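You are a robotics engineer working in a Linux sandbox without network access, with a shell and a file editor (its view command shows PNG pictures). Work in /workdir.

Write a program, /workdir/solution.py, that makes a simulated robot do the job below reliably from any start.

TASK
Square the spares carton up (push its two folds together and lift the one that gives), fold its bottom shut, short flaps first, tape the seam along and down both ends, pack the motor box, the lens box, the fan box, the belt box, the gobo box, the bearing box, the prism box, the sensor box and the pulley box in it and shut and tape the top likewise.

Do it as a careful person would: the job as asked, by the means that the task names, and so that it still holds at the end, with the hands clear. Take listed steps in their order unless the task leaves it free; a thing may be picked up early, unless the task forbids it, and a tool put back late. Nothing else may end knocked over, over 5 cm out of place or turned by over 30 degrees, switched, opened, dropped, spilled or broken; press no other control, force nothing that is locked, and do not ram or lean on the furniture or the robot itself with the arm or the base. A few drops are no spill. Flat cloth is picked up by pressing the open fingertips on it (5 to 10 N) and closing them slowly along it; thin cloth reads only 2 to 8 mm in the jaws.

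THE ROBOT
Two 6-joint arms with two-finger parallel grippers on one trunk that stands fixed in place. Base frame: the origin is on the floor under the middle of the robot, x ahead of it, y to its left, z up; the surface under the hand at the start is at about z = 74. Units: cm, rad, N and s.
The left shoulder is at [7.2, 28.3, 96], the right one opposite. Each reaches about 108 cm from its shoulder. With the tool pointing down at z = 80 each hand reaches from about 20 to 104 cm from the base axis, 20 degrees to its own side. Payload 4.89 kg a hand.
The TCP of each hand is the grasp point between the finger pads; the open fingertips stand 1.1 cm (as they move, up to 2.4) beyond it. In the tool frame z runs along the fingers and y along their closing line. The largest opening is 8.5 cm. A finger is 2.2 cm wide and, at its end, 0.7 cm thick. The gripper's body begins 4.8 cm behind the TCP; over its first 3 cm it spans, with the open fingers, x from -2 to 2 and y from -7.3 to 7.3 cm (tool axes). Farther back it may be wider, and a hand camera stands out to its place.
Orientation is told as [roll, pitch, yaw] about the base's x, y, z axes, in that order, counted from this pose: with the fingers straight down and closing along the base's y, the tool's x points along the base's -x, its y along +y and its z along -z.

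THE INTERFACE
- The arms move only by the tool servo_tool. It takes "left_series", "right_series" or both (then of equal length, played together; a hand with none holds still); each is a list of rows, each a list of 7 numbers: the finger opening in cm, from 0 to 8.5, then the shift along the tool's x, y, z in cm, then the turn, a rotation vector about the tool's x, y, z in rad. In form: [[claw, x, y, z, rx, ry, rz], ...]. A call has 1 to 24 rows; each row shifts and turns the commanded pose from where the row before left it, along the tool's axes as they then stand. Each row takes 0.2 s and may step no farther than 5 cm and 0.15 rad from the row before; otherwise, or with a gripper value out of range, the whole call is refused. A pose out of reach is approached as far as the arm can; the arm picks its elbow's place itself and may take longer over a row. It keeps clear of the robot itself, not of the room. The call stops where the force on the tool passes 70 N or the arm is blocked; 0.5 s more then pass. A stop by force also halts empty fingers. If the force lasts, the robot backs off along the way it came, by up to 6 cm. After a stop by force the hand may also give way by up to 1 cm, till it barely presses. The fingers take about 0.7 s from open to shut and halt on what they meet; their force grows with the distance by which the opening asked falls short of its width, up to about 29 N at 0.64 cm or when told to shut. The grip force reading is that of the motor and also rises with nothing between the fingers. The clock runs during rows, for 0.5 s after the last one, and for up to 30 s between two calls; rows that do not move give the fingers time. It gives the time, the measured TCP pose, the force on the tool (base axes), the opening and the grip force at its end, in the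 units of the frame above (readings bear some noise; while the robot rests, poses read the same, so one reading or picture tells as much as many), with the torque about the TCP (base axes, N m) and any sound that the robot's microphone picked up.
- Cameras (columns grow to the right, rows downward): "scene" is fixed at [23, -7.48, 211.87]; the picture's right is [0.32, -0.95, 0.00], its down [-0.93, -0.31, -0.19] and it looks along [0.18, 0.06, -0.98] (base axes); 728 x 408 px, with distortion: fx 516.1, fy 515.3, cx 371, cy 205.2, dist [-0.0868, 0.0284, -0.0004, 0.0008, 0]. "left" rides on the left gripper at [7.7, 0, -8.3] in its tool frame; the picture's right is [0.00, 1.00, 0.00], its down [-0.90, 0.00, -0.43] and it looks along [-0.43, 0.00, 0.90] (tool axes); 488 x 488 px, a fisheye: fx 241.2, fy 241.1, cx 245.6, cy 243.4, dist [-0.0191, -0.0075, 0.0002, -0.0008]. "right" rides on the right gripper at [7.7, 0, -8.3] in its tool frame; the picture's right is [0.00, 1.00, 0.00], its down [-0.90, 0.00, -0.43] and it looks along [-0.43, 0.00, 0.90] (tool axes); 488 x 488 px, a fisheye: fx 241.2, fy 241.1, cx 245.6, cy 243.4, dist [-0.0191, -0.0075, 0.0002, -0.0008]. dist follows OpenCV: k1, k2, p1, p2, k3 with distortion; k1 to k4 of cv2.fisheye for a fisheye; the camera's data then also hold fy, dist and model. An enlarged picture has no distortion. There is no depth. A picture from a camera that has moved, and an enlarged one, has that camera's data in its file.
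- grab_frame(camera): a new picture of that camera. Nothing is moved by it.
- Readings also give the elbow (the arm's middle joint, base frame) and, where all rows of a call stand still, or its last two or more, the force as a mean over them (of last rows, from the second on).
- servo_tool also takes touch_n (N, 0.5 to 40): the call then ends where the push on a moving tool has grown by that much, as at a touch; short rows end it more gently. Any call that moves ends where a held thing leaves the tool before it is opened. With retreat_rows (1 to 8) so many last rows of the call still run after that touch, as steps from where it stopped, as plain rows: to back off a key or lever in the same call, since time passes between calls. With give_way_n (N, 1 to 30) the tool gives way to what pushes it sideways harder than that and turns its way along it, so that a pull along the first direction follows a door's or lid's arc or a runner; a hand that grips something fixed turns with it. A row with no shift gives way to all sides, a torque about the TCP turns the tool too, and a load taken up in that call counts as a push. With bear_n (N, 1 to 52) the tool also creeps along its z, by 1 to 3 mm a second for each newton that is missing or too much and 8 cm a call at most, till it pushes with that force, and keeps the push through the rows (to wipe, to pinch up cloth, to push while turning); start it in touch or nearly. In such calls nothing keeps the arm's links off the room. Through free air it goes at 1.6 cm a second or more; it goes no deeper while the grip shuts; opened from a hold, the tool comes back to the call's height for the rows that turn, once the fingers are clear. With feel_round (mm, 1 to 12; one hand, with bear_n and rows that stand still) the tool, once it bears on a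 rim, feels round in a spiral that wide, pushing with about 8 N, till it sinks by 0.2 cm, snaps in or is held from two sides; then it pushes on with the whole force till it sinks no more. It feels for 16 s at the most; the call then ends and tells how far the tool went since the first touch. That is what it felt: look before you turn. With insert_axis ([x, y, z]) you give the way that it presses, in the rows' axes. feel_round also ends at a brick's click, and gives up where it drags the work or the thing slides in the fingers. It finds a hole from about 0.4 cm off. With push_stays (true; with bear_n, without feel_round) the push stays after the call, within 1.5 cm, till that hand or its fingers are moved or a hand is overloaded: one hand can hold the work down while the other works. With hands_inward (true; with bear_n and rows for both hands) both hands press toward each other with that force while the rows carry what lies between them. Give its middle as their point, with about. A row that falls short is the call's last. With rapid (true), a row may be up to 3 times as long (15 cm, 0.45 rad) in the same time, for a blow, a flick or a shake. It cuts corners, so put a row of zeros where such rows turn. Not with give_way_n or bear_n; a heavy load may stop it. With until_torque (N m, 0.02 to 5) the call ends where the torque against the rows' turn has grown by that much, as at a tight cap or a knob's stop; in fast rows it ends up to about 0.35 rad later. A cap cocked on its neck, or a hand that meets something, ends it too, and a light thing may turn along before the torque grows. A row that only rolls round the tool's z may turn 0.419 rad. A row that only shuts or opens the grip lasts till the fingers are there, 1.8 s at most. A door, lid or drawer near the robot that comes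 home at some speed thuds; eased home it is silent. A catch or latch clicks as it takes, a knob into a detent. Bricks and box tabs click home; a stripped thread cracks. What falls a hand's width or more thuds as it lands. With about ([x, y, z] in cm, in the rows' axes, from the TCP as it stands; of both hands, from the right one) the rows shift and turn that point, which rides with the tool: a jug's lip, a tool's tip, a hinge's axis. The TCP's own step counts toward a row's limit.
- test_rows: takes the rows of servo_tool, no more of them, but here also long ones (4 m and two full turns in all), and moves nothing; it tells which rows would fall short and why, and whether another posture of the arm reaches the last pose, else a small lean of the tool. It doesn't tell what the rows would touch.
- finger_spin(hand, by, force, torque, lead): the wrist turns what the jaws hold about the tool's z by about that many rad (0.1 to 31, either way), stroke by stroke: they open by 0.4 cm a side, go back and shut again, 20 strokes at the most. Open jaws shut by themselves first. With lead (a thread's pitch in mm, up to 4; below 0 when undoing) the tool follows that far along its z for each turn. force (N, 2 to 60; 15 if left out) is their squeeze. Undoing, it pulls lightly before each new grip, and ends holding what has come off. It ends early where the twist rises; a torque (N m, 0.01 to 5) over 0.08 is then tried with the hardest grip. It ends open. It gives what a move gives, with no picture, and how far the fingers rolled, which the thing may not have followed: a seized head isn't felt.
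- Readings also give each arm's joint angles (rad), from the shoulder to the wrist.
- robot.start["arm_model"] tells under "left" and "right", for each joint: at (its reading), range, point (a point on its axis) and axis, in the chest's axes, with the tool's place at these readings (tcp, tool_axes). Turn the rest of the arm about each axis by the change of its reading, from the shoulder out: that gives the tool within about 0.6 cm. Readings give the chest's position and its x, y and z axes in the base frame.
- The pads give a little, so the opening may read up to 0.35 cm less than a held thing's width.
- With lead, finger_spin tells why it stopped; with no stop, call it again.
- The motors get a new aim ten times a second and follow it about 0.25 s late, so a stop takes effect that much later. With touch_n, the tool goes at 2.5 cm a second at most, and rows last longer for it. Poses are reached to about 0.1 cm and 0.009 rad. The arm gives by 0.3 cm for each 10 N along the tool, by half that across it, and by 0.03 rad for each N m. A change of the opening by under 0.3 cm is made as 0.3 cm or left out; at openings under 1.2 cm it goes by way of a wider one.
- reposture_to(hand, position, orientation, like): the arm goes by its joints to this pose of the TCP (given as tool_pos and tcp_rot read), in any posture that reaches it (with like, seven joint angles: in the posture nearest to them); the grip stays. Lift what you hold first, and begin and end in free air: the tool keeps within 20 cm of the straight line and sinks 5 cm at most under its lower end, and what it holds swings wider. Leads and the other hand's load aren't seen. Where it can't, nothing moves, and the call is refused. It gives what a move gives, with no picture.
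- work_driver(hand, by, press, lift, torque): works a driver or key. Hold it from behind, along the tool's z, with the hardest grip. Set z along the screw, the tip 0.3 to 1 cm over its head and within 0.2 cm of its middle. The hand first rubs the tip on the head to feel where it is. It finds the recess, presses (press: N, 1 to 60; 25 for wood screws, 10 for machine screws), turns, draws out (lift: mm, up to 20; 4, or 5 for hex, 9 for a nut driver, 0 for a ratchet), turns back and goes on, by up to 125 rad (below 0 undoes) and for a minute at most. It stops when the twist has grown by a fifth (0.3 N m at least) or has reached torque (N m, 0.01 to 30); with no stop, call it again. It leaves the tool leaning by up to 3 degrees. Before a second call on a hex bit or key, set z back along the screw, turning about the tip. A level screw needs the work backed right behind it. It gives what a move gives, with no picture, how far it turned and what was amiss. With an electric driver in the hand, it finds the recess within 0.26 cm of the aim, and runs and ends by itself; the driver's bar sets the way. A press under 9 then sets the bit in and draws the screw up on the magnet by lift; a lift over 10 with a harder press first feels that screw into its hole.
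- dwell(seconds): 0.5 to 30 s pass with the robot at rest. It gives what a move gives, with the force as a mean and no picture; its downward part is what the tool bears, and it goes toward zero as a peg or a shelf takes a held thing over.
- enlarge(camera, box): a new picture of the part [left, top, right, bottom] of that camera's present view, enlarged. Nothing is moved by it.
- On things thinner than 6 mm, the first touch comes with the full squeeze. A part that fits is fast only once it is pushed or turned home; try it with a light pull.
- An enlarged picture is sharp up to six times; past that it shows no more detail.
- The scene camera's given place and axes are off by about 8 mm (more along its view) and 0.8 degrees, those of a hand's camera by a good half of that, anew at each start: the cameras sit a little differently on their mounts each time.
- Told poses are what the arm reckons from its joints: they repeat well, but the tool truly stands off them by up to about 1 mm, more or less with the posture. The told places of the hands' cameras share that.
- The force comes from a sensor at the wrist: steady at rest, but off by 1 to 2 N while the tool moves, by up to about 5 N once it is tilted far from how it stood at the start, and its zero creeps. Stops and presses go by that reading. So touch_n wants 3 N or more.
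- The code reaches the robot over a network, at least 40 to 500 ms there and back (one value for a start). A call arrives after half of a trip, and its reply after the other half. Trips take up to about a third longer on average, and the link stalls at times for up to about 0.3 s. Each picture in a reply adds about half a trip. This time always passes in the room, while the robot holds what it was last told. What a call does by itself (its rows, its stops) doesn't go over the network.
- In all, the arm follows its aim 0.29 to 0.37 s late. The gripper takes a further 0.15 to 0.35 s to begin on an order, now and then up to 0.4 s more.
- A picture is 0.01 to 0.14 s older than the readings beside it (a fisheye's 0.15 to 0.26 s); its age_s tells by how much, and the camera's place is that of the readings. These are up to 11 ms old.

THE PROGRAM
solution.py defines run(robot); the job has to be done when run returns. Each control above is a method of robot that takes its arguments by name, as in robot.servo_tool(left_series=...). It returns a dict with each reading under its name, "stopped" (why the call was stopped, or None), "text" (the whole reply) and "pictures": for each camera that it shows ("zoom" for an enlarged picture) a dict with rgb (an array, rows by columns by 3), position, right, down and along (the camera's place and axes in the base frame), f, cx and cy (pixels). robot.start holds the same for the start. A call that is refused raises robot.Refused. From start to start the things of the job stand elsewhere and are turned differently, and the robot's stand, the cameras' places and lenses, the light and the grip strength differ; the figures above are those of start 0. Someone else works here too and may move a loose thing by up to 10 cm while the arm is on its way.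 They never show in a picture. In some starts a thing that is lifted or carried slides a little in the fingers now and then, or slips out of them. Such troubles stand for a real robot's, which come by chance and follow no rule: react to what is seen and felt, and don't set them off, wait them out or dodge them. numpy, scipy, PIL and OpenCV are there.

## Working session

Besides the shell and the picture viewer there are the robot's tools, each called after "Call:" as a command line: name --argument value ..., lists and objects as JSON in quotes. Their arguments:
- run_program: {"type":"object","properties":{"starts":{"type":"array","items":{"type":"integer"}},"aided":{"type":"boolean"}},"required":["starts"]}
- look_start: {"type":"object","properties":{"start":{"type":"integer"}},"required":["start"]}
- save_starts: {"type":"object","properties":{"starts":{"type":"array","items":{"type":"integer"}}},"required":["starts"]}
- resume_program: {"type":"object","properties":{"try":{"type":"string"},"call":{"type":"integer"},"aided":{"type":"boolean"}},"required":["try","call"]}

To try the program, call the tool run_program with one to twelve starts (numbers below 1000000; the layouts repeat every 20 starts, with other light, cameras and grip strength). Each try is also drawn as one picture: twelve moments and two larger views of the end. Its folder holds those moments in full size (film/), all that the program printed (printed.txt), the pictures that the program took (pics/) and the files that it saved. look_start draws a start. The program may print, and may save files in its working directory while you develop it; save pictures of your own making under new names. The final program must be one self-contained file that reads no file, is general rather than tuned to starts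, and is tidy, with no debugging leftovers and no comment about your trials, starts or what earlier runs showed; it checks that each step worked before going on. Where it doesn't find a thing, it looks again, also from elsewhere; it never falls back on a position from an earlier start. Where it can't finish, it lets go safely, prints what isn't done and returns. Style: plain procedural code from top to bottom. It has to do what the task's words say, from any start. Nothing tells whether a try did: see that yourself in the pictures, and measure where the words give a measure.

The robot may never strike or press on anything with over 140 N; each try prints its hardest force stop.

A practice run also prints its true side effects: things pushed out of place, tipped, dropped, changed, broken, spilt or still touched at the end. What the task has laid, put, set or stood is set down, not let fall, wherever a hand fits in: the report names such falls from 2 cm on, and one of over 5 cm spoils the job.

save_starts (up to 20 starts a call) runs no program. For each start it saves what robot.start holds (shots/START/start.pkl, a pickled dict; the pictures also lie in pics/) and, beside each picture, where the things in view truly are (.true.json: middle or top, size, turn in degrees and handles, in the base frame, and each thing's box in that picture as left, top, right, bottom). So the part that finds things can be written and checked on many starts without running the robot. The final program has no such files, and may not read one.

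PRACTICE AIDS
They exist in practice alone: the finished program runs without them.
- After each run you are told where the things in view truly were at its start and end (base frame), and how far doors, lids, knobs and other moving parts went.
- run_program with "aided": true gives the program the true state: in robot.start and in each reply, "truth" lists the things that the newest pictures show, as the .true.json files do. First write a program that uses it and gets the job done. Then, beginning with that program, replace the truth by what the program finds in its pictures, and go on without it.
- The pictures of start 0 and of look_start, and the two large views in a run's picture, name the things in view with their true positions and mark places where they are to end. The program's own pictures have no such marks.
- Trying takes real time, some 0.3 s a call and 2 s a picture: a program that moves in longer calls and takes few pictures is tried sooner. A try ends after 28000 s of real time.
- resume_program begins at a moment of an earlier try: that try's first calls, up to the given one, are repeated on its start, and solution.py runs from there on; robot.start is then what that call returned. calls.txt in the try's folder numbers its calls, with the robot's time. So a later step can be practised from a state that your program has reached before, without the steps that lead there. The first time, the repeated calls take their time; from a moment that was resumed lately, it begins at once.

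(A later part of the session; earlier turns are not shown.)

```bash
cd /workdir/dev; cat p2.py p5.py
```

```text
# ---------------------------------------------------------------- cameras

LENS = vec(7.7, 0, -8.3)                 # a hand's camera in its tool frame
CLEAR_ROWS = 0.58                        # the share of a hand's picture above its fingers
LEFT_REACH = -32                         # how far to the right the left hand can fetch a box
MAP_MIDDLE, MAP_PER_CM = vec(55, -15), 3
MAP = np.stack(np.meshgrid(np.arange(-40, 40, 1 / MAP_PER_CM), np.arange(-65, 65, 1 / MAP_PER_CM), [0.0],
                           indexing='ij'), -1)[:, :, 0]


def corrected(picture, error):
    """The picture with its camera shifted and turned in the camera's own axes."""
    C = np.column_stack([picture['right'], picture['down'], picture['along']])
    turned = C @ Rotation.from_rotvec(np.radians(error[3:])).as_matrix()
    return dict(picture, position=picture['position'] + C @ error[:3],
                right=turned[:, 0], down=turned[:, 1], along=turned[:, 2])


def project(picture, points):
    d = np.asarray(points, float) - picture['position']
    x, y, z = d @ picture['right'], d @ picture['down'], d @ picture['along']
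    r = np.hypot(x, y) + 1e-9
    t = np.arctan2(r, z)
    s = t * np.polyval([*picture['dist'][::-1], 1], np.minimum(t * t, 1.5)) / r
    return np.stack([picture['cx'] + picture['f'] * x * s, picture['cy'] + picture['fy'] * y * s], -1)


def rays(picture, pixels):
    u, v = (pixels[..., 0] - picture['cx']) / picture['f'], (pixels[..., 1] - picture['cy']) / picture['fy']
    t = r = np.hypot(u, v) + 1e-9
    for _ in range(6):
        t = r / np.polyval([*picture['dist'][::-1], 1], t * t)
    local = np.stack([u / r * np.sin(t), v / r * np.sin(t), np.cos(t)], -1)
    return local @ np.array([picture['right'], picture['down'], picture['along']])


def in_view(picture, pixels):
    rows, cols = picture['rgb'].shape[:2]
    return ((np.hypot(pixels[..., 0] - cols / 2, pixels[..., 1] - rows / 2) < 0.47 * cols)
            & (pixels[..., 1] < CLEAR_ROWS * rows))


def sample(image, pixels):
    """The image's values at any array of pixel positions."""
    flat = pixels.reshape(-1, 2).astype(np.float32)
    padded = np.resize(flat, (-(-len(flat) // 1000), 1000, 2))
    values = cv2.remap(image, padded, None, cv2.INTER_LINEAR, borderMode=cv2.BORDER_REPLICATE)
    return values.reshape(-1, *image.shape[2:])[:len(flat)].reshape(*pixels.shape[:-1], *image.shape[2:])


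def level_grid(centre, half, per_cm):
    """Points of a level square; rows run along x and columns along y."""
    k = np.arange(-half * per_cm, half * per_cm + 1) / per_cm
    return centre + np.stack([*np.meshgrid(k, k, indexing='ij'), np.zeros((len(k), len(k)))], -1)


def mount_error(pictures, centre):
    """The camera's error on its mount, from marks that several views share."""
    grid = level_grid(centre, 32, 8)
    sift = cv2.SIFT_create(nfeatures=1200, contrastThreshold=0.012)
    marks = []
    for p in pictures:
        pixels = project(p, grid)
        grey = cv2.cvtColor(sample(p['rgb'], pixels), cv2.COLOR_RGB2GRAY)
        keys, codes = sift.detectAndCompute(grey, in_view(p, pixels).astype(np.uint8))
        at = sample(grid.astype(np.float32), np.array([k.pt for k in keys]) - 0.25)
        marks.append((at, project(p, at), codes))
    pairs = []
    for i in range(len(pictures)):
        for j in range(i):
            (a, pa, ca), (b, pb, cb) = marks[i], marks[j]
            near = np.linalg.norm(a[:, None] - b, axis=-1) < 7
            unlike = np.where(near, (ca ** 2).sum(1)[:, None] + (cb ** 2).sum(1) - 2 * ca @ cb.T, 1e6)
            best = unlike.argmin(1)
            two = np.sort(unlike, axis=1)[:, :2]
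            sure = (two[:, 0] < np.minimum(0.55 * two[:, 1], 6e4)) & (unlike.argmin(0)[best] == np.arange(len(a)))
            pairs.append((i, j, pa[sure], pb[best[sure]]))

    def misses(error):
        views = [corrected(p, error) for p in pictures]
        out = []
        for i, j, pa, pb in pairs:
            normal = np.cross(rays(views[i], pa), rays(views[j], pb))
            out.append(normal @ (views[i]['position'] - views[j]['position']) / np.linalg.norm(normal, axis=1))
        return np.concatenate(out)

    error = np.zeros(6)
    for scale in (0.5, 0.15, 0.06):
        error = least_squares(lambda e: np.r_[misses(e), np.repeat(0.04 * e, 12)], error, loss='cauchy', f_scale=scale).x
    return error, int((np.abs(misses(error)) < 0.1).sum())


def tones(rgb):
    """Log ratios red/green and blue/green, which shadows hardly change."""
    logs = np.log(np.asarray(rgb, np.float32) + 8)
    return logs[..., [0, 2]] - logs[..., 1:2]


def ramp(values, zero, one):
    return np.clip((values - zero) / (one - zero), 0, 1).astype(np.float32)


def prepared(picture, hand):
    """The picture with its true pose and with maps of bare table, cardboard and red."""
    smooth = cv2.GaussianBlur(picture['rgb'].astype(np.float32), (0, 0), 0.6)
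    red, blue = np.moveaxis(tones(smooth), -1, 0)
    table_red, table_blue = S['tone'][hand]
    blue = blue - table_blue
    return dict(corrected(picture, S['mount'][hand]), smooth=smooth,
                bare=ramp(red / table_red, 0.4, 0.7) * ramp(np.abs(blue), 0.17, 0.09),
                card=ramp(red - blue, 0.6 * table_red + 0.05, 0.3),
                red=ramp(red + blue, 0.15, 0.55))


def photo(hand):
    if S['moved']:
        rest()
    return call('grab_frame', camera=hand)['pictures'][hand]


def view(hand):
    return prepared(photo(hand), hand)


def viewpoint(at, yaw, lean, distance):
    """The hand's pose that has its camera that far from a point and the point clear of the fingers."""
    R = leaning(-axes(yaw)[0], lean)
    return at - R[:, 2] * distance - R @ LENS, R


# ---------------------------------------------------------------- finding things

def placed(points, poses):
    """Points of a thing's own frame (z over the table) for each of its poses (x, y, yaw)."""
    poses = np.asarray(poses, float)[..., None, :]
    c, s = np.cos(np.radians(poses[..., 2])), np.sin(np.radians(poses[..., 2]))
    x, y, z = np.asarray(points, float).T
    return np.stack([poses[..., 0] + c * x - s * y, poses[..., 1] + s * x + c * y, S['table'] + z + 0 * c], -1)


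def own_frame(points, at):
    """The inverse of `placed`, for one pose."""
    return (points - above(at, 0)) @ rot(UP, at[2])


def contrasts(views, layer, outlines, poses, offset):
    """For each pose, the mean step of a map from just inside the outlines to just outside."""
    total, count = 0, 0
    for v, (points, normals) in zip(views, outlines):
        inner, outer = (project(v, placed(points + side * offset * normals, poses)) for side in (-1, 1))
        contrast = sample(v[layer], inner) - sample(v[layer], outer)
        if contrast.ndim == 3:
            contrast = np.tanh(np.linalg.norm(contrast, axis=-1) / 60)
        seen = in_view(v, inner) & in_view(v, outer)
        total, count = total + (contrast * seen).sum(1), count + seen.sum(1)
    return total / np.maximum(count, max(0.6 * count.max(), 1))


def fit(views, layer, outlines, guess, reach, swing, coarsest=2.0):
    """The pose whose outlines best part a map's inside from its outside, and that contrast.

    Each view has an outline of points and outward normals in the thing's own frame."""
    radius = max(np.linalg.norm(points[:, :2], axis=1).max() for points, _ in outlines)
    step, best = min(coarsest, reach / 3), np.array(guess, float)
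    while step > 0.035:
        turn = min(np.degrees(step / radius), swing / 2)
        moves = np.arange(-round(reach / step), round(reach / step) + 1) * step
        turns = np.arange(-round(swing / turn), round(swing / turn) + 1) * turn
        poses = best + np.stack(np.meshgrid(moves, moves, turns), -1).reshape(-1, 3)
        best = poses[contrasts(views, layer, outlines, poses, max(0.75 * step, 0.2)).argmax()]
        reach, swing, step = 1.5 * step, 1.5 * turn, step / 2
    return best, float(contrasts(views, layer, outlines, best[None], np.clip(radius / 20, 0.3, 0.7))[0])


def edge(a, b, normal, count):
    t = np.linspace(0.08, 0.92, count)[:, None]
    return vec(*a) * (1 - t) + vec(*b) * t, np.tile(unit(normal), (count, 1))


def joined(edges):
    return tuple(np.concatenate(part) for part in zip(*edges))


def rectangle(length, width, z, count=6):
    x, y = length / 2, width / 2
    return joined([edge((s * x, -y, z), (s * x, y, z), (s, 0, 0), count) for s in (-1, 1)]
                  + [edge((-x, s * y, z), (x, s * y, z), (0, s, 0), count) for s in (-1, 1)])


def silhouette(v, at, corners, count=7):
    """The outline of a block's eight corners (indexed [x][y][z]) as a view shows it."""
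    eye, middle = own_frame(v['position'], at), corners.mean((0, 1, 2))
    edges = []
    for axis in range(3):
        for a, b in np.moveaxis(corners, axis, 2).reshape(4, 2, 3):
            normal = unit(np.cross(b - a, a - eye))
            normal *= np.sign(normal @ (a - middle))
            if ((corners - a) @ normal).max() < 1e-3:
                edges.append(edge(a, b, normal, count))
    return joined(edges)


def block(length, width, low, high):
    return np.array([[[(x, y, z) for z in (low, high)] for y in (-width / 2, width / 2)]
                     for x in (-length / 2, length / 2)])


def centred(views, corners, at):
    """A cardboard block's pose, corrected so that its outline misses evenly all round."""
    rows = []
    for v in views:
        points, normals = silhouette(v, at, corners, 12)
        pixels = project(v, placed((points + np.linspace(-1.2, 1.2, 25)[:, None, None] * normals).reshape(-1, 3), at)).reshape(25, -1, 2)
        values = sample(v['card'], pixels)
        sharp = in_view(v, pixels).all(0) & (values[0] > 0.8) & (values[-1] < 0.2)
        rows.append(np.column_stack([normals[:, :2], np.radians(np.cross(points, normals)[:, 2]), np.ones(len(points)),
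                                     (values.mean(0) - 0.5) * 2.5])[sharp])
    rows = np.concatenate(rows)
    x, y, turn, _ = least_squares(lambda e: np.r_[rows[:, :4] @ e - rows[:, 4], 0.1 * e], np.zeros(4), loss='soft_l1', f_scale=0.2).x
    return at + rot(UP, at[2]) @ vec(x, y, turn)


def fit_block(views, corners, guess, reach, swing):
    """The pose of a cardboard block of the given corners, and how well it fits."""
    for span, turn in ((reach, swing), (1.2, 4)):
        guess, score = fit(views, 'card', [silhouette(v, guess, corners) for v in views], guess, span, turn)
    return centred(views, corners, centred(views, corners, guess)), score


def find_flat(views, guess, reach, swing):
    """The flat carton's middle, headed toward the end where its long wall lies on top."""
    at, _ = fit(views[:2], 'card', [rectangle(FLAT_LENGTH, TUBE, 0.8)] * 2, guess, reach, swing)
    corners = block(FLAT_LENGTH, TUBE, 0.0, 1.0)
    at, score = fit(views, 'card', [silhouette(v, at, corners) for v in views], at, 1.2, 4)
    if score < 0.4:
        return None
    darkness = []
    for side in (-1, 1):
        slots = np.array([(side * 3.5 + dx, y, 1.0) for y in (-11, -9, -7, 7, 9, 11) for dx in np.linspace(-1, 1, 17)])
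        pixels = [project(v, placed(slots, at)).reshape(6, 17, 2) for v in views]
        lines = np.concatenate([sample(v['smooth'], p)[..., 0][in_view(v, p).all(1)] for v, p in zip(views, pixels)])
        darkness.append(np.mean(1 - lines.min(1) / lines.max(1)))
    return vec(at[0], at[1], wrap(at[2] + 180 * np.argmax(darkness)))


def find_gun(views, guess, reach, swing):
    """The pose of the tape gun as it lies on its side, from its red hub and handle."""
    round_it = np.array([axes(a)[0] for a in range(0, 360, 24)])
    hub = (HUB + 3.7 * round_it, round_it)
    handle = [edge((-15, -1.6 + 1.2 * s, 3.4), (-3, -1.6 + 1.2 * s, 3.4), (0, s, 0), 8) for s in (-1, 1)]
    at, _ = fit(views[:2], 'red', [joined([hub] + handle)] * 2, guess, reach, swing, 1.3)
    corners = block(12.8, 2.1, 1.4, 4.4) + (-8.7, -1.6, 0)
    outlines = []
    for v in views:
        points, normals = silhouette(v, at, corners, 8)
        outlines.append(joined([hub, (points[points[:, 0] < -3], normals[points[:, 0] < -3])]))
    at, score = fit(views, 'red', outlines, at, 1.2, 6)
    return at if score > 0.35 else None


def table_map(views):
    """For each cell of the map, whether some view shows bare table there, and how many views hold it."""
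    cells = above(MAP_MIDDLE, 0.8) + MAP
    bare, seen = np.zeros((2, *MAP.shape[:2]), int)
    for v in views:
        pixels, d = project(v, cells), cells - v['position']
        good = in_view(v, pixels) & (np.hypot(d[..., 0], d[..., 1]) < -1.5 * d[..., 2])
        bare += good & (sample(v['bare'], pixels) > 0.6)
        seen += good
    return bare > 0.2 * seen, seen


def room(mask):
    """The distance in cm from each cell to the edge of a mask."""
    return cv2.distanceTransform(mask.astype(np.uint8), cv2.DIST_L2, 5) / MAP_PER_CM


def under(at, length, width):
    """The map's cells under a rectangle."""
    local = np.abs(own_frame(above(MAP_MIDDLE, 0) + MAP, at))
    return (local[..., 0] < length / 2) & (local[..., 1] < width / 2)


def colour_at(views, points):
    """The mean colour of the points in the views that have the least glare there."""
    colours = np.array([np.median(sample(v['smooth'], p), axis=0)
                        for v in views for p in [project(v, points)] if in_view(v, p).all()])
    if not len(colours):
        return None
    return colours[np.argsort(colours.min(1))[:(len(colours) + 1) // 2]].mean(0)


def colour_gap(colour, name):
    """How far a colour is from a box's, under some light and glare."""
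    light, glare = np.meshgrid(np.geomspace(0.5, 2, 15), np.linspace(0, 0.15, 7))
    tried = 255 * np.minimum(light[..., None] * ((vec(*BOXES[name][1]) / 255) ** 2.2 + glare[..., None]), 1) ** (1 / 2.2)
    return float((np.linalg.norm(tried - colour, axis=-1) + 80 * glare + 12 * np.abs(np.log(light))).min())


def is_box(views, name, at, size, base=0.0):
    """Whether the colour of the face there is like the named box's."""
    colour = colour_at(views, level_grid(above(at, base + size[2]), 1.2, 2.5).reshape(-1, 3))
    return colour is not None and colour_gap(colour, name) < min(colour_gap(colour, n) for n in BOXES) + 30


def find_boxes(views, names, hidden):
    """Where the named boxes stand on the table, outside the hidden cells: name -> (pose, size)."""
    bare, seen = table_map(views)
    taken = ~bare & ~hidden
    depth = room(taken)
    wide = room(depth < 4.2) < 5.5
    depth[wide | (seen < 1) | (MAP_MIDDLE[1] + MAP[..., 1] < LEFT_REACH)] = 0
    spots = []
    while depth.max() > 1.1 and len(spots) < 20:
        cell = np.unravel_index(depth.argmax(), depth.shape)
        centre, radius = above(MAP_MIDDLE, 2.4) + MAP[cell], depth[cell]
        depth[np.linalg.norm(MAP - MAP[cell], axis=-1) < radius + 1.4] = 0
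        colour = colour_at(views, level_grid(centre, 1.2, 2.5).reshape(-1, 3))
        if colour is not None:
            spots.append((centre, radius, colour))
    if not spots:
        return {}
    cost = np.array([[colour_gap(colour, n) + 25 * abs(radius - 0.15 - min(BOXES[n][0][:2]) / 2)
                      for _, radius, colour in spots] for n in names])
    found = {}
    for i, j in zip(*linear_sum_assignment(np.minimum(cost, 110))):
        steepest = sorted(views, key=lambda v: unit(spots[j][0] - v['position'])[2])
        close = [v for v in steepest if in_view(v, project(v, spots[j][0]))][:3]
        box = fit_box(close, names[i], spots[j][0], 1.0)
        if cost[i, j] < 110 and box:
            found[names[i]] = box
    return found


def fit_box(views, name, near, reach, base=0.0):
    """A box's pose and its size as it stands, from the edges of its upper face."""
    w, d, h = BOXES[name][0]
    fits = [(*fit(views, 'smooth', [rectangle(size[0], size[1], base + size[2])] * len(views),
                  vec(near[0], near[1], 0), reach, 45 if size[0] == size[1] else 90, 0.4), size)
            for size in sorted({(w, d, h), (w, h, d), (d, h, w)})]
    at, score, size = max(fits, key=lambda f: f[1] + 0.08 * (f[2] == (w, d, h)))
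    return (at, size) if score > 0.5 else None


# ---------------------------------------------------------------- packing

# The carton's stances: its corners, and the height and sideways offset of its walls' middle.
SQUARED = (lying(70), 7.7, 0)
BOTTOM_UP = (block(*OUTER, 0, TUBE), 12.35, 0)
BOTTOM_SHUT = (block(*OUTER, 0, ONE_END_SHUT), 12.35, 0)
ON_ITS_SIDE = (block(OUTER[0], ONE_END_SHUT, 0, OUTER[1]), 7.85, 3.6)
UPRIGHT = (block(*OUTER, 0, ONE_END_SHUT), 5.15, 0)

# The hand fits in only over the seam, so the boxes go in three stacks there.
PLACES, LEANS = (-5.1, 0.4, 5.9), (-26, -7, 10)
FLOORS, CEILINGS = (0.9, 0.35, 0.9), (9.3, 9.7, 9.3)
PLAN = (0, 1, 2, 2, 0, 1, 2, 0, 1)


def next_stack(levels):
    """The stack for the next box: as planned, unless the rest would then not fit."""
    done = len(S['packed'])
    heights = vec(*[size[2] for size, _ in BOXES.values()])[done:]
    choices = np.indices([3] * len(heights)).reshape(len(heights), -1).T
    tops = levels + ((choices[..., None] == range(3)) * heights[:, None]).sum(1)
    return choices[(30 * np.maximum(tops - CEILINGS, 0).sum(1) + (choices != PLAN[done:]).sum(1)).argmin(), 0]


def watch_carton():
    """Looks with the right hand whether the open carton still stands where it did, and else finds it anew."""
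    lookout = viewpoint(above(S['bench'], 9), 80, 45, 55)
    move(right=lookout)
    at, score = fit_block([view('right')], UPRIGHT[0], S['carton'], 12, 30)
    if score < 0.4 or np.linalg.norm((at - S['carton'])[:2]) > 0.8:
        look_at_carton([UPRIGHT[0]])
        move(right=lookout)


def tip_flat(name, carton):
    """Tips a box that stands on a narrow side onto its broad one."""
    at, size = S['boxes'][name]
    held = pick(name, 30, [way for way in grasps(name, carton) if way[1] == size[0]])
    if held:
        move(left=holding(above(at, 4.6), held[0], -30, held[1]))
        lower(above(at, 1), held[0], -30, held[1])
        let_go(held[1])


def put_in(name, levels):
    """Tries to set a box on one of the stacks; tells whether it is in the carton."""
    carton = (S['carton'], *OUTER)
    if not locate(name, under(*carton)):
        return S['let fall'] == name
    at, size = S['boxes'][name]
    if distance_to(above(at, 0), *carton) < 12:
        local = own_frame(above(at, 0), S['carton'])[:2]
        x, y = np.clip(local, -vec(*OUTER) / 2, vec(*OUTER) / 2) - local
        move_box(name, distance_to(above(MAP_MIDDLE, 0) + MAP, *carton) < 10, carton, 30, S['carton'][2] + np.degrees(np.arctan2(y, x)))
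        return False
    if size != BOXES[name][0]:
        tip_flat(name, carton)
        return False
    k = next_stack(levels)
    held = pick(name, LEANS[k], grasps(name, carton))
    if not held:
        return False
    yaw, width = held

    def over_stack(height):
        return above(S['carton'], height) + axes(S['carton'][2])[0] * PLACES[k], S['carton'][2], LEANS[k], width

    raise_hands(22.5, ['left'])
    if gap('left') > width - 1:
        S['let fall'] = name
        move(left=holding(*over_stack(20)))
        watch_carton()
        move(left=holding(*over_stack(19)))
    if gap('left') < width - 1:
        return False
    levels[k] = lower(*over_stack(levels[k]), FLOORS[k])
    if gap('left') < width - 1 or levels[k] + size[2] < CEILINGS[k] + 0.3:
        levels[k] += size[2]
        let_go(width)
        return True
    go(left=[holding(*over_stack(20))] + [holding(above(at, z), yaw, LEANS[k], width) for z in (20, 4)])
    lower(above(at, 0), yaw, LEANS[k], width)
    let_go(width)
    return False


def pack():
    levels = vec(*FLOORS)
    S['let fall'] = None
    watch_carton()
    for name in BOXES:
        if not any(put_in(name, levels) for _ in range(9)):
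            raise Trouble('the %s box could not be packed' % name)
        S['packed'].append(name)
        S['boxes'].pop(name, None)


# ---------------------------------------------------------------- the job

def shut_bottom():
    stand_carton(SQUARED, BOTTOM_UP)
    seal(BOTTOM_UP, ONE_END_SHUT)


def turn_upright():
    stand_carton(BOTTOM_SHUT, ON_ITS_SIDE, UPRIGHT)


def shut_top():
    look_at_carton([UPRIGHT[0]])
    seal(UPRIGHT, BOTH_ENDS_SHUT)


STEPS = (('finding the things', survey), ('making room', make_room), ('squaring the carton up', square_up),
         ('shutting and taping the bottom', shut_bottom), ('turning the carton upright', turn_upright),
         ('packing the boxes', pack), ('shutting and taping the top', shut_top))


def let_go_safely():
    """Sets down what the hands hold and takes them clear."""
    for hand in HANDS:
        if S['opening'][hand] == 0 and gap(hand) > 1.5:
            move(**{hand: shifted(hand, -UP * 40)}, step=0.4, touch_n=4)
            grip(hand, gap(hand) + 1.5)
        move(**{hand: shifted(hand, UP * max(S['table'] + 30 - pose(hand)[0][2], 0))}, step=2)


def run(robot):
    S.update(robot=robot, reading=robot.start, heard='', moved=False, table=74.0, mount={}, tone={}, packed=[])
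    S.update(aim={h: pose(h) for h in HANDS}, opening={h: 8.5 for h in HANDS})
    for i, (_, step) in enumerate(STEPS):
        try:
            step()
        except Trouble as why:
            print('Stopped because %s. Not done: %s.' % (why, ', '.join(name for name, _ in STEPS[i:])))
            let_go_safely()
            return
    print('The carton is packed, and taped at the bottom and the top.')
```

```bash
cd /workdir; cat runs/068_start118/log.txt | cut -c1-330; echo; cat runs/068_start108/log.txt | cut -c1-260 | head -90
```

```text
== survey1 at #33 t49 mine [  37.04  -13.3  -120.54] true [41.3, -6.6, 74.2] -120.0 0 in [37.7, -4.5, 81.8] -120.0 bw=178
     table 73.94
  pick('fan', 0) #43 -> None
  move_box('fan',) #43 -> None
  search_boxes() #62 -> {'motor': (array([64.17,  0.83,  4.77]), (4.6, 4.6, 3.6)), 'lens': (array([ 43.46,  37.08, -12.19]), (4.2, 4.2, 3.2)), 'fan': (array([ 67.13,   8.54, -12.19]), (4.5, 4.5, 2.4)), 'belt': (array([ 48.29,  16.46, -15.42]), (4.0, 5.2, 2.2)), 'gobo': (array([56.38, 20.21,  5.77]), (3.8, 3.8, 2.0)), 'bearing': 
  pick('fan', 0) #69 -> (np.float64(-11.699108561354677), 4.5)
  lower(-55, 0, 4.5) #72 -> -0.12249999999998806
  move_box('fan',) #75 -> None
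  pick('motor', 0) #82 -> (np.float64(-85.23134161901305), 4.6)
  lower(-55, 0, 4.6) #84 -> 0.6450000000000102
  move_box('motor',) #87 -> None
  look_at_flat() #92 -> [  37.29  -13.16 -121.53]
#95 SHORT t151 L [48.   4.5 82.3] [-0.2 -0.3  0.2] 0.0 R [ 26.5 -30.7  84.1] [0.9 0.3 0.5] 0.0   the right hand fell short {} [-0.108, -0.532, 0.0, 2.772, 2.239, 1.569, -1.126]
TROUBLE #95 a move was stopped: the right hand fell short go:175 < slide_flat:830 < make_room:854 < run:1399 < run:1501
END #97

== survey1 at #33 t46 mine [ 60.21 -18.77 -56.11] true [56.0, -12.6, 74.2] -56.0 0 in [52.5, -14.9, 81.8] -56.0 bw=178
     table 73.96
  pick('belt', 0) #42 -> (np.float64(-65.70733264568204), 5.2)
  lower(-55, 0, 5.2) #45 -> 0.07000000000000739
  move_box('belt',) #48 -> None
  pick('bearing', 0) #55 -> (np.float64(-40.00062853698478), 3.4)
  lower(-55, 0, 3.4) #58 -> -0.14499999999999602
  move_box('bearing',) #61 -> None
  pick('prism', 0) #68 -> (np.float64(7.6775399933890185), 4.0)
  lower(-55, 0, 4.0) #71 -> 0.10999999999999943
  move_box('prism',) #74 -> None
  pick('motor', 0) #81 -> (np.float64(-69.01790312365733), 4.6)
  lower(-55, 0, 4.6) #84 -> 0.2150000000000034
  move_box('motor',) #87 -> None
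#89 SHORT t148 L [81.4 -5.2 96.8] [-0.2  0.5 -0.1] 5.92 R [ 48. -54. 104.] [0.2 0.2 0.3] 8.53   the left hand fell short {'left': array([82.5, -5.8, 96.7])} [0.405, 1.241, 0.0, 0.042, 1.288, 1.564, -0.555]
  pick('gobo', 0) #94 -> (np.float64(-18.472276675823196), 3.8)
  lower(-55, 0, 3.8) #97 -> 0.13500000000000512
  move_box('gobo',) #100 -> None
  look_at_flat() #105 -> [ 60.35 -18.71 -55.61]
  close_in(19.5, 8) #110 -> 19.302602899393968
  look_at_flat(16,) #117 -> [ 49.79 -14.31 -82.02]
  slide_flat() #117 -> None
== make_room1 at #117 t196 mine [ 49.79 -14.31 -82.02] true [48.8, -7.0, 74.2] -83.0 0 in [44.7, -7.6, 81.8] -83.0 bw=178
  push_folds(42, 0.6) #130 -> None
  look_at_carton() #135 -> 0
== square_up1 at #135 t241 mine [ 48.94  -7.7  -81.88] true [48.4, -5.5, 74.2] -82.0 0 in [44.2, -6.1, 81.8] -82.0 bw=109 lw=71 rw=71
  close_in(10.9, 14) #139 -> 10.678379594541608
== turn_carton1 at #145 t269 mine [ 50. -15. -87.] true [48.4, -5.5, 74.2] -82.0 0 in [50.1, -14.7, 90.6] -86.0 bw=109 lw=88 rw=88
     -> [1] 
  look_at_carton() #150 -> 0
  close_in(10.9, 14) #154 -> 10.817028271575257
== turn_carton2 at #159 t292 mine [ 50. -15. -55.] true [43.7, -19.5, 86.4] -54.0 90 in [49.9, -15.0, 90.6] -54.0 bw=109 lw=89 rw=89
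     -> [0] 
  look_at_carton() #164 -> 0
== stand_carton1 at #164 t296 mine [ 50.04 -15.01 -54.48] true [43.7, -19.5, 86.4] -54.0 90 in [49.9, -15.0, 90.6] -54.0 bw=109 lw=89 rw=89
== stand_carton2 at #164 t296 mine [ 50.04 -15.01 -54.48] true [43.7, -19.5, 86.4] -54.0 90 in [49.9, -15.0, 90.6] -54.0 bw=109 lw=89 rw=89
== fold_short_flaps1 at #168 t307 mine [ 50.04 -15.01 -54.48] true [43.8, -19.5, 86.4] -54.0 90 in [50.0, -15.0, 90.6] -54.0 bw=92 lbf=92 lw=89 rbf=91 rw=88
     -> True 4.3
  press('right', 22) #172 -> -0.1430724890935774
  press('left', 26) #179 -> -0.31637990512699493
== fold_long_flaps1 at #180 t333 mine [ 50.04 -15.01 -54.48] true [44.4, -19.1, 86.4] -54.0 90 in [50.6, -14.6, 90.6] -54.0 bbf=90 bw=92 fbf=90 lbf=90 lw=88 rbf=90 rw=88
     -> True 
  look_at_carton() #187 -> 0
  look_at_gun() #194 -> [ 65.13 -54.58  13.84]
== take_gun1 at #200 t366 mine [ 50.62 -14.64 -55.26] true [44.4, -19.1, 86.4] -54.0 90 in [50.6, -14.6, 90.6] -54.0 bbf=90 bw=92 fbf=90 lbf=90 lw=88 rbf=90 rw=88
     roll #216 2.21 11.3,-5.4@110:2.0/1.9 11.3,-5.4@110:3.8/1.7 11.3,-5.4@110:4.1/1.5 11.3,-5.4@110:4.5/1.5 11.3,-4.7@110:5.0/1.4 11.3,-4.1@110:4.7/1.4r 11.3,-3.4@110:5.0/1.3r 11.3,-2.7@110:4.6/1.2 11.3,-2.1@110:5.4/1.2 11.3,-1.4@110:5.5/1.2r 11.3,-0.7@110:5.4
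     roll #226 2.21 10.6,0.0@70:0.1/1.9 10.6,0.0@70:0.6/1.6 10.6,0.0@70:5.0/1.4 10.4,0.0@70:6.8/1.4 10.0,0.0@70:10.5/1.4 9.0,0.0@70:9.9/1.5 8.0,0.0@70:7.4/1.4r
     roll #236 2.21 6.5,0.0@66:12.0/1.5r 4.5,0.0@66:7.8/1.5r 2.0,0.0@66:9.4/1.5r -0.5,0.0@66:8.0/1.4r -3.0,0.0@66:9.4/1.5r -5.5,0.0@66:8.7/1.4 -8.0,0.0@66:9.3/1.5 -9.5,0.0@66:8.6/1.4
     roll #238 2.21 -10.0,0.0@50:5.3/1.5 -10.0,0.0@30:5.0/1.5
  press('left', 28) #244 -> -0.1584634023881522
     roll #246 2.21 -11.0,0.0@30:4.9/1.5 -11.8,0.0@30:0.3/1.2
#248 servo t431 L [ 54.  -19.6  92.7] [-4.4  4.6 26.1] 7.29 R [32.1 12.2 95.4] [-0.7 -0.2 -4.4] 2.21  snap
== tape_seam1 at #279 t472 mine [ 50.62 -14.64 -55.26] true [44.0, -19.5, 86.4] -54.0 90 in [50.3, -15.0, 90.6] -54.0 bbf=90 bw=92 fbf=90 lbf=90 lw=88 rbf=90 rw=88
#283 servo t488 L [ 64.7   3.6 104. ] [ 0.   0.1 -0.6] 7.03 R [ 61.  -57.2  76.8] [-2.7  1.8  0.6] 2.21 stopped in row 11 (right hand): the force on the tool passed its limit at 70 N (the readings are from after the stop); the commanded pose is now the measure
== put_gun_back1 at #285 t491 mine [ 50.62 -14.64 -55.26] true [44.0, -19.5, 86.4] -54.0 90 in [50.3, -15.0, 90.6] -54.0 bbf=90 bw=92 fbf=90 lbf=90 lw=88 rbf=90 rw=88
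     slid 0.7212532125004287
  look_at_carton() #290 -> 0
== is_taped1 at #295 t501 mine [ 50.43 -15.13 -54.47] true [44.0, -19.5, 86.4] -54.0 90 in [50.3, -15.0, 90.6] -54.0 bbf=90 bw=92 fbf=90 lbf=90 lw=88 rbf=90 rw=88
     -> False [-0.01  0.    0.    0.22  0.7   0.66  0.67  0.7   0.73  0.77  0.8   0.    0.    0.   -0.    0.82  0.8   0.82  0.82]
  press('right', 22) #299 -> -0.1278700178090485
  press('left', 26) #304 -> -0.13265448987356845
== fold_long_flaps2 at #305 t526 mine [ 50.43 -15.13 -54.47] true [44.2, -19.5, 86.4] -54.0 90 in [50.4, -15.0, 90.6] -54.0 bbf=90 bw=92 fbf=90 lbf=90 lw=88 rbf=90 rw=88
     -> True 
  look_at_carton() #312 -> 0
  look_at_gun() #319 -> [ 65.25 -54.25  13.63]
== take_gun2 at #325 t560 mine [ 50.49 -15.04 -55.03] true [44.2, -19.5, 86.4] -54.0 90 in [50.4, -15.0, 90.6] -54.0 bbf=90 bw=92 fbf=90 lbf=90 lw=88 rbf=90 rw=88
     roll #342 2.25 -11.3,-1.0@5:0.4/2.0 -11.3,-1.0@5:0.1/1.7 -11.3,-1.0@5:0.4/1.4 -11.3,-1.0@5:3.8/1.2 -11.3,-1.3@5:4.5/1.2 -11.3,-1.6@5:4.3/1.2 -11.3,-2.0@5:4.3/1.1 -11.3,-2.3@5:4.2/1.1 -11.3,-2.7@5:4.5/1.1 -11.3,-3.0@5:4.1/1.1 -11.3,-3.4@6:4.1/1.1 -11.3,-3.
     roll #353 2.21 10.6,0.0@70:0.5/1.9 10.6,0.0@70:0.4/1.6 10.6,0.0@70:0.3/1.3 10.6,0.0@70:5.8/1.2r 10.4,0.0@70:9.3/1.2 10.0,0.0@70:8.9/1.2 9.0,0.0@70:7.6/1.1 8.0,0.0@70:9.2/1.1r
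     roll #363 2.21 6.5,0.0@66:9.0/1.1r 4.5,0.0@66:8.4/1.1r 2.0,0.0@66:9.3/1.1r -0.5,0.0@66:9.1/1.1r -3.0,0.0@66:8.7/1.1r -5.5,0.0@66:8.0/1.1r -8.0,0.0@66:9.7/1.1r -9.5,0.0@66:10.2/1.2
     roll #365 2.21 -10.0,0.0@50:5.7/1.2r -10.0,0.0@30:5.5/1.2
  press('left', 28) #371 -> -0.23484134424557088
     roll #373 2.21 -11.0,0.0@30:5.1/1.2 -11.8,0.0@30:0.0/1.0
Traceback (most recent call last):
  File "solution.py", line 1501, in run
    try: _run(robot); log('END #%d' % D['n'])
         ~~~~^^^^^^^
  File "solution.py", line 1399, in run
    step()
    ~~~~^^
  File "solution.py", line 1368, in shut_bottom
    seal(BOTTOM_UP, ONE_END_SHUT)
    ~~~~^^^^^^^^^^^^^^^^^^^^^^^^^
  File "solution.py", line 1259, in seal
    tape_seam()
    ~~~~~~~~~^^
  File "solution.py", line 1476, in g
    r = f(*a, **k)
  File "solution.py", line 1218, in tape_seam
    tape_left_end()
    ~~~~~~~~~~~~~^^
```

```bash
cd /workdir; for s in 104 107 110 111 113 114 115 116 117 119; do echo "--- $s"; grep -E "table|== fold_short|^     ->|== take_gun|== fold_long|TROUBLE|SHORT" runs/068_start$s/log.txt | cut -c1-170; done
```

```text
--- 104
     table 73.99
     -> [1] 
     -> [0] 
== fold_short_flaps1 at #155 t350 mine [ 50.05 -14.93 -53.89] true [43.9, -19.5, 86.4] -54.0 90 in [50.1, -14.9, 90.6] -54.0 bw=92 lbf=92 lw=88 rbf=92 rw=88
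     -> True 4.8
== fold_long_flaps1 at #165 t379 mine [ 50.05 -14.93 -53.89] true [44.4, -19.1, 86.4] -54.0 90 in [50.6, -14.6, 90.6] -54.0 bbf=90 bw=92 fbf=90 lbf=90 lw=88 rbf=90 rw=88
     -> True 
== take_gun1 at #184 t420 mine [ 50.61 -14.69 -54.42] true [44.4, -19.1, 86.4] -54.0 90 in [50.6, -14.6, 90.6] -54.0 bbf=90 bw=92 fbf=90 lbf=90 lw=88 rbf=90 rw=88
--- 107
     table 73.96
     -> [1] 
     -> [0] 
== fold_short_flaps1 at #153 t321 mine [ 50.12 -11.15 -54.62] true [44.1, -15.8, 86.4] -54.0 90 in [50.3, -11.4, 90.6] -54.0 bw=92 lbf=92 lw=89 rbf=91 rw=88
     -> True 4.699999999999999
== fold_long_flaps1 at #165 t350 mine [ 50.12 -11.15 -54.62] true [44.8, -15.3, 86.4] -54.0 90 in [51.1, -10.8, 90.6] -54.0 bbf=90 bw=92 fbf=90 lbf=90 lw=88 rbf=90 rw=88
     -> True 
== take_gun1 at #185 t389 mine [ 51.18 -11.12 -54.7 ] true [44.8, -15.3, 86.4] -54.0 90 in [51.1, -10.9, 90.6] -54.0 bbf=90 bw=92 fbf=90 lbf=90 lw=88 rbf=90 rw=88
--- 110
     table 73.96
     -> [1] 
     -> [0] 
== fold_short_flaps1 at #168 t328 mine [ 50.14 -15.   -54.6 ] true [44.1, -19.6, 86.4] -54.0 90 in [50.3, -15.2, 90.6] -54.0 bw=92 lbf=92 lw=89 rbf=92 rw=88
     -> True 4.8999999999999995
== fold_long_flaps1 at #177 t354 mine [ 50.14 -15.   -54.6 ] true [44.6, -19.2, 86.4] -54.0 90 in [50.8, -14.8, 90.6] -54.0 bbf=89 bw=92 fbf=90 lbf=90 lw=88 rbf=90 rw=88
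     -> True 
== take_gun1 at #197 t389 mine [ 51.09 -14.97 -55.19] true [44.7, -19.2, 86.4] -54.0 90 in [51.0, -14.7, 90.6] -54.0 bbf=90 bw=92 fbf=90 lbf=90 lw=88 rbf=90 rw=88
--- 111
     table 74.0
     -> [1] 
     -> [0] 
== fold_short_flaps1 at #193 t394 mine [ 50.18 -15.1  -54.85] true [44.1, -19.9, 86.4] -55.0 90 in [50.4, -15.5, 90.6] -55.0 bw=92 lbf=92 lw=89 rbf=92 rw=88
     -> True 4.300000000000001
== fold_long_flaps1 at #204 t420 mine [ 50.18 -15.1  -54.85] true [44.8, -19.5, 86.4] -55.0 90 in [51.1, -15.0, 90.6] -55.0 bbf=90 bw=92 fbf=90 lbf=90 lw=88 rbf=90 rw=88
     -> True 
== take_gun1 at #224 t457 mine [ 51.23 -15.18 -55.43] true [44.9, -19.5, 86.4] -55.0 90 in [51.2, -15.1, 90.6] -55.0 bbf=90 bw=92 fbf=90 lbf=90 lw=88 rbf=90 rw=88
--- 113
     table 74.0
     -> [1] 
     -> [0] 
== fold_short_flaps1 at #167 t364 mine [ 50.12 -15.07 -55.62] true [44.0, -19.5, 86.4] -56.0 90 in [50.3, -15.2, 90.6] -56.0 bw=92 lbf=93 lw=90 rbf=92 rw=88
     -> True 5.1
== fold_long_flaps1 at #179 t399 mine [ 50.12 -15.07 -55.62] true [44.4, -19.3, 86.4] -56.0 90 in [50.8, -14.9, 90.6] -56.0 bbf=90 bw=92 fbf=90 lbf=90 lw=88 rbf=90 rw=88
     -> True 
== take_gun1 at #199 t439 mine [ 50.65 -15.36 -56.4 ] true [44.0, -19.5, 86.4] -56.0 90 in [50.4, -15.2, 90.6] -56.0 bbf=90 bw=92 fbf=90 lbf=90 lw=88 rbf=90 rw=88
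--- 114
     table 73.97999999999999
     -> [1] 
     -> [0] 
== fold_short_flaps1 at #155 t298 mine [ 50.08 -13.67 -54.68] true [44.1, -18.4, 86.4] -54.0 90 in [50.3, -13.9, 90.6] -54.0 bw=91 lbf=92 lw=89 rbf=92 rw=89
     -> True 4.6
== fold_long_flaps1 at #166 t326 mine [ 50.08 -13.67 -54.68] true [44.6, -18.1, 86.4] -54.0 90 in [50.9, -13.5, 90.6] -54.0 bbf=90 bw=91 fbf=90 lbf=90 lw=89 rbf=90 rw=89
     -> True 
== take_gun1 at #185 t359 mine [ 50.86 -13.74 -54.58] true [44.7, -18.1, 86.4] -54.0 90 in [50.9, -13.6, 90.6] -54.0 bbf=90 bw=91 fbf=90 lbf=90 lw=89 rbf=90 rw=89
--- 115
     table 73.99
     -> [1] 
     -> [0] 
== fold_short_flaps1 at #219 t448 mine [ 50.12 -15.13 -55.11] true [44.1, -20.0, 86.4] -54.0 90 in [50.3, -15.5, 90.6] -54.0 bw=92 lbf=92 lw=89 rbf=92 rw=88
     -> True 4.5
== fold_long_flaps1 at #230 t479 mine [ 50.12 -15.13 -55.11] true [44.7, -19.5, 86.4] -54.0 90 in [50.9, -15.0, 90.6] -54.0 bbf=90 bw=92 fbf=90 lbf=90 lw=88 rbf=90 rw=88
     -> True 
== take_gun1 at #249 t516 mine [ 50.99 -15.34 -55.13] true [44.5, -19.7, 86.4] -54.0 90 in [50.7, -15.2, 90.6] -54.0 bbf=90 bw=92 fbf=90 lbf=90 lw=88 rbf=90 rw=88
--- 116
     table 73.99
     -> [1] 
     -> [0] 
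== fold_short_flaps1 at #167 t333 mine [ 50.08 -15.16 -55.05] true [43.8, -19.6, 86.4] -55.0 90 in [50.1, -15.2, 90.6] -55.0 bw=92 lbf=92 lw=90 rbf=92 rw=89
     -> True 3.6
== fold_long_flaps1 at #178 t361 mine [ 50.08 -15.16 -55.05] true [44.5, -19.2, 86.4] -55.0 90 in [50.7, -14.7, 90.6] -55.0 bbf=90 bw=92 fbf=90 lbf=90 lw=88 rbf=90 rw=88
     -> True 
== take_gun1 at #198 t397 mine [ 50.86 -14.76 -55.34] true [44.5, -19.2, 86.4] -55.0 90 in [50.8, -14.7, 90.6] -55.0 bbf=90 bw=92 fbf=90 lbf=90 lw=88 rbf=90 rw=88
--- 117
     table 73.97999999999999
     -> [1] 
     -> [0] 
== fold_short_flaps1 at #116 t209 mine [ 50.1  -15.15 -55.39] true [43.9, -19.7, 86.4] -55.0 90 in [50.2, -15.3, 90.6] -55.0 bw=92 lbf=92 lw=90 rbf=92 rw=88
     -> True 4.1
== fold_long_flaps1 at #128 t236 mine [ 50.1  -15.15 -55.39] true [44.4, -19.4, 86.4] -55.0 90 in [50.7, -15.0, 90.6] -55.0 bbf=90 bw=91 fbf=90 lbf=90 lw=89 rbf=90 rw=89
     -> True 
== take_gun1 at #148 t267 mine [ 50.84 -15.22 -55.73] true [44.5, -19.4, 86.4] -55.0 90 in [50.8, -15.0, 90.6] -55.0 bbf=90 bw=91 fbf=90 lbf=90 lw=89 rbf=90 rw=89
--- 119
     table 73.97999999999999
     -> [1] 
     -> [0] 
== fold_short_flaps1 at #194 t338 mine [ 50.19 -15.18 -54.57] true [44.2, -19.8, 86.4] -55.0 90 in [50.4, -15.4, 90.6] -55.0 bw=92 lbf=91 lw=89 rbf=91 rw=88
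     -> True 5.2
== fold_long_flaps1 at #205 t363 mine [ 50.19 -15.18 -54.57] true [44.7, -19.4, 86.4] -55.0 90 in [51.0, -15.0, 90.6] -55.0 bbf=90 bw=92 fbf=90 lbf=90 lw=88 rbf=90 rw=88
     -> True 
== take_gun1 at #225 t393 mine [ 50.97 -15.14 -55.54] true [44.8, -19.4, 86.4] -55.0 90 in [51.1, -15.0, 90.6] -55.0 bbf=90 bw=92 fbf=90 lbf=90 lw=88 rbf=90 rw=88
```

```bash
cd /workdir; ls runs/068_start108 | tr '\n' ' ' | cut -c1-1500; cat dev/qv.py; sed -n 195,290p runs/068_start108/calls.txt | cut -c1-200 | head -100
```

```text
calls.txt film film.png log.txt pics printed.txt q004.pkl q005.pkl q008.pkl q009.pkl q012.pkl q013.pkl q016.pkl q017.pkl q020.pkl q021.pkl q024.pkl q025.pkl q028.pkl q029.pkl q038.pkl q051.pkl q064.pkl q077.pkl q090.pkl q104.pkl q105.pkl q116.pkl q117.pkl q134.pkl q135.pkl q149.pkl q150.pkl q163.pkl q164.pkl q184.pkl q187.pkl q191.pkl q194.pkl q289.pkl q290.pkl q293.pkl q294.pkl q309.pkl q312.pkl q316.pkl q319.pkl solution.py state_fold_long_flaps1.pkl state_fold_long_flaps2.pkl state_fold_short_flaps1.pkl state_is_taped1.pkl state_make_room1.pkl state_put_gun_back1.pkl state_square_up1.pkl state_stand_carton1.pkl state_stand_carton2.pkl state_survey1.pkl state_take_gun1.pkl state_take_gun2.pkl state_tape_seam1.pkl state_turn_carton1.pkl state_turn_carton2.pkl 
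# python3 qv.py RUN cols scale calls... -> /tmp/m.png of pickled pictures (crop optional via env CROP=l,t,r,b)
import sys,glob,pickle,os,cv2,numpy as np
d=sorted(glob.glob('/workdir/runs/'+sys.argv[1]+'*'))[-1]; cols=int(sys.argv[2]); sc=float(sys.argv[3])
ns=sys.argv[4:] or [f[-8:-4].strip('q/') for f in sorted(glob.glob(d+'/q*.pkl'))]
ims=[]
for n in ns:
    im=pickle.load(open(d+'/q%03d.pkl'%int(n),'rb'))['rgb'][...,::-1]
    if os.environ.get('CROP'): l,t,r,b=map(int,os.environ['CROP'].split(',')); im=im[t:b,l:r]
    im=cv2.resize(im,None,fx=sc,fy=sc,interpolation=cv2.INTER_CUBIC); cv2.putText(im,str(n),(4,16),0,0.6,(0,255,255),2); ims.append(im)
h=max(i.shape[0] for i in ims); w=max(i.shape[1] for i in ims)
W=np.zeros((h*-(-len(ims)//cols),w*cols,3),np.uint8)
for k,i in enumerate(ims): W[k//cols*h:k//cols*h+i.shape[0],k%cols*w:k%cols*w+i.shape[1]]=i
cv2.imwrite('/tmp/m.png',W); print(W.shape,ns)
195 351.3 s servo_tool
196 354.0 s servo_tool
197 355.8 s servo_tool
198 361.4 s servo_tool
199 364.1 s servo_tool
200 366.1 s servo_tool
201 368.5 s reposture_to
202 369.7 s servo_tool
203 370.8 s dwell
204 372.0 s servo_tool
205 373.0 s servo_tool
206 373.9 s servo_tool
207 374.9 s servo_tool
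208 375.9 s servo_tool
209 376.8 s servo_tool
210 377.8 s servo_tool
211 378.8 s servo_tool
212 379.8 s servo_tool
213 380.7 s servo_tool
214 381.7 s servo_tool
215 382.7 s servo_tool
216 383.6 s servo_tool
217 387.2 s servo_tool
218 388.4 s servo_tool
219 389.5 s dwell
220 390.4 s servo_tool
221 391.4 s servo_tool
222 392.4 s servo_tool
223 393.3 s servo_tool
224 394.3 s servo_tool
225 395.5 s servo_tool
226 396.6 s servo_tool
227 398.2 s servo_tool
228 400.2 s servo_tool
229 401.6 s servo_tool
230 402.9 s servo_tool
231 404.3 s servo_tool
232 405.7 s servo_tool
233 407.0 s servo_tool
234 408.4 s servo_tool
235 409.8 s servo_tool
236 410.9 s servo_tool
237 412.9 s servo_tool
238 415.3 s servo_tool
239 417.9 s servo_tool
240 419.2 s servo_tool
241 420.6 s servo_tool
242 421.8 s servo_tool
243 422.7 s servo_tool
244 423.7 s servo_tool
245 424.9 s servo_tool
246 425.8 s servo_tool
247 430.0 s servo_tool
248 431.2 s servo_tool
249 432.3 s dwell
250 433.2 s servo_tool
251 434.2 s servo_tool
252 435.2 s servo_tool
253 436.1 s servo_tool
254 437.1 s servo_tool
255 438.1 s servo_tool
256 439.0 s servo_tool
257 440.0 s servo_tool
258 441.0 s servo_tool
259 441.9 s servo_tool
260 442.9 s servo_tool
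261 443.9 s servo_tool
262 444.9 s servo_tool
263 446.0 s servo_tool
264 447.0 s servo_tool
265 448.2 s servo_tool
266 449.2 s servo_tool
267 450.8 s servo_tool
268 452.3 s servo_tool
269 453.9 s servo_tool
270 455.1 s servo_tool
271 456.2 s servo_tool
272 457.4 s servo_tool
273 458.6 s servo_tool
274 460.4 s servo_tool
275 461.6 s servo_tool
276 464.0 s servo_tool
277 466.2 s servo_tool
278 469.9 s servo_tool
279 472.3 s reposture_to
280 474.2 s servo_tool
281 478.9 s servo_tool
282 484.5 s servo_tool
283 487.6 s servo_tool
284 489.2 s servo_tool
285 491.2 s servo_tool
286 492.3 s servo_tool
287 495.1 s servo_tool
288 496.2 s dwell
289 496.3 s grab_frame
290 496.5 s grab_frame
```

```bash
cd /workdir/dev; python3 qv.py 068_start108 3 1.1 191 316 319 289 293 294; grep "roll #342" ../runs/068_start108/log.txt
```

```text
(1074, 1611, 3) ['191', '316', '319', '289', '293', '294']
     roll #342 2.25 -11.3,-1.0@5:0.4/2.0 -11.3,-1.0@5:0.1/1.7 -11.3,-1.0@5:0.4/1.4 -11.3,-1.0@5:3.8/1.2 -11.3,-1.3@5:4.5/1.2 -11.3,-1.6@5:4.3/1.2 -11.3,-2.0@5:4.3/1.1 -11.3,-2.3@5:4.2/1.1 -11.3,-2.7@5:4.5/1.1 -11.3,-3.0@5:4.1/1.1 -11.3,-3.4@6:4.1/1.1 -11.3,-3.7@7:5.2/1.1 -11.3,-4.1@8:4.1/1.1 -11.3,-4.4@9:3.9/1.1 -11.3,-4.8@10:5.9/1.1 -11.3,-5.1@12:4.1/1.1 -11.3,-5.5@13:5.6/1.1 -11.3,-5.6@25:3.7/1.1 -11.3,-5.6@35:4.3/1.1 -11.3,-5.6@44:3.8/1.1 -11.3,-5.6@48:3.8/1.0 -11.3,-5.6@52:5.6/1.1 -11.3,-5.6@56:9.1/1.5 -11.3,-5.6@60:9.1/1.9 11.3,-5.4@110:0.3/1.9 11.3,-5.4@110:0.5/1.6 11.3,-5.4@110:3.5/1.3 11.3,-5.4@110:4.2/1.2 11.3,-5.4@110:5.0/1.2 11.3,-4.7@110:4.2/1.1 11.3,-4.1@110:3.8/0.9r 11.3,-3.4@110:4.8/0.9 11.3,-2.7@110:4.4/0.8 11.3,-2.1@110:4.9/0.7 11.3,-1.4@110:5.3/0.7r 11.3,-0.7@110:5.1/0.7 11.3,-0.1@110:5.7/0.7 11.3,0.6@110:2.0/0.5
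```

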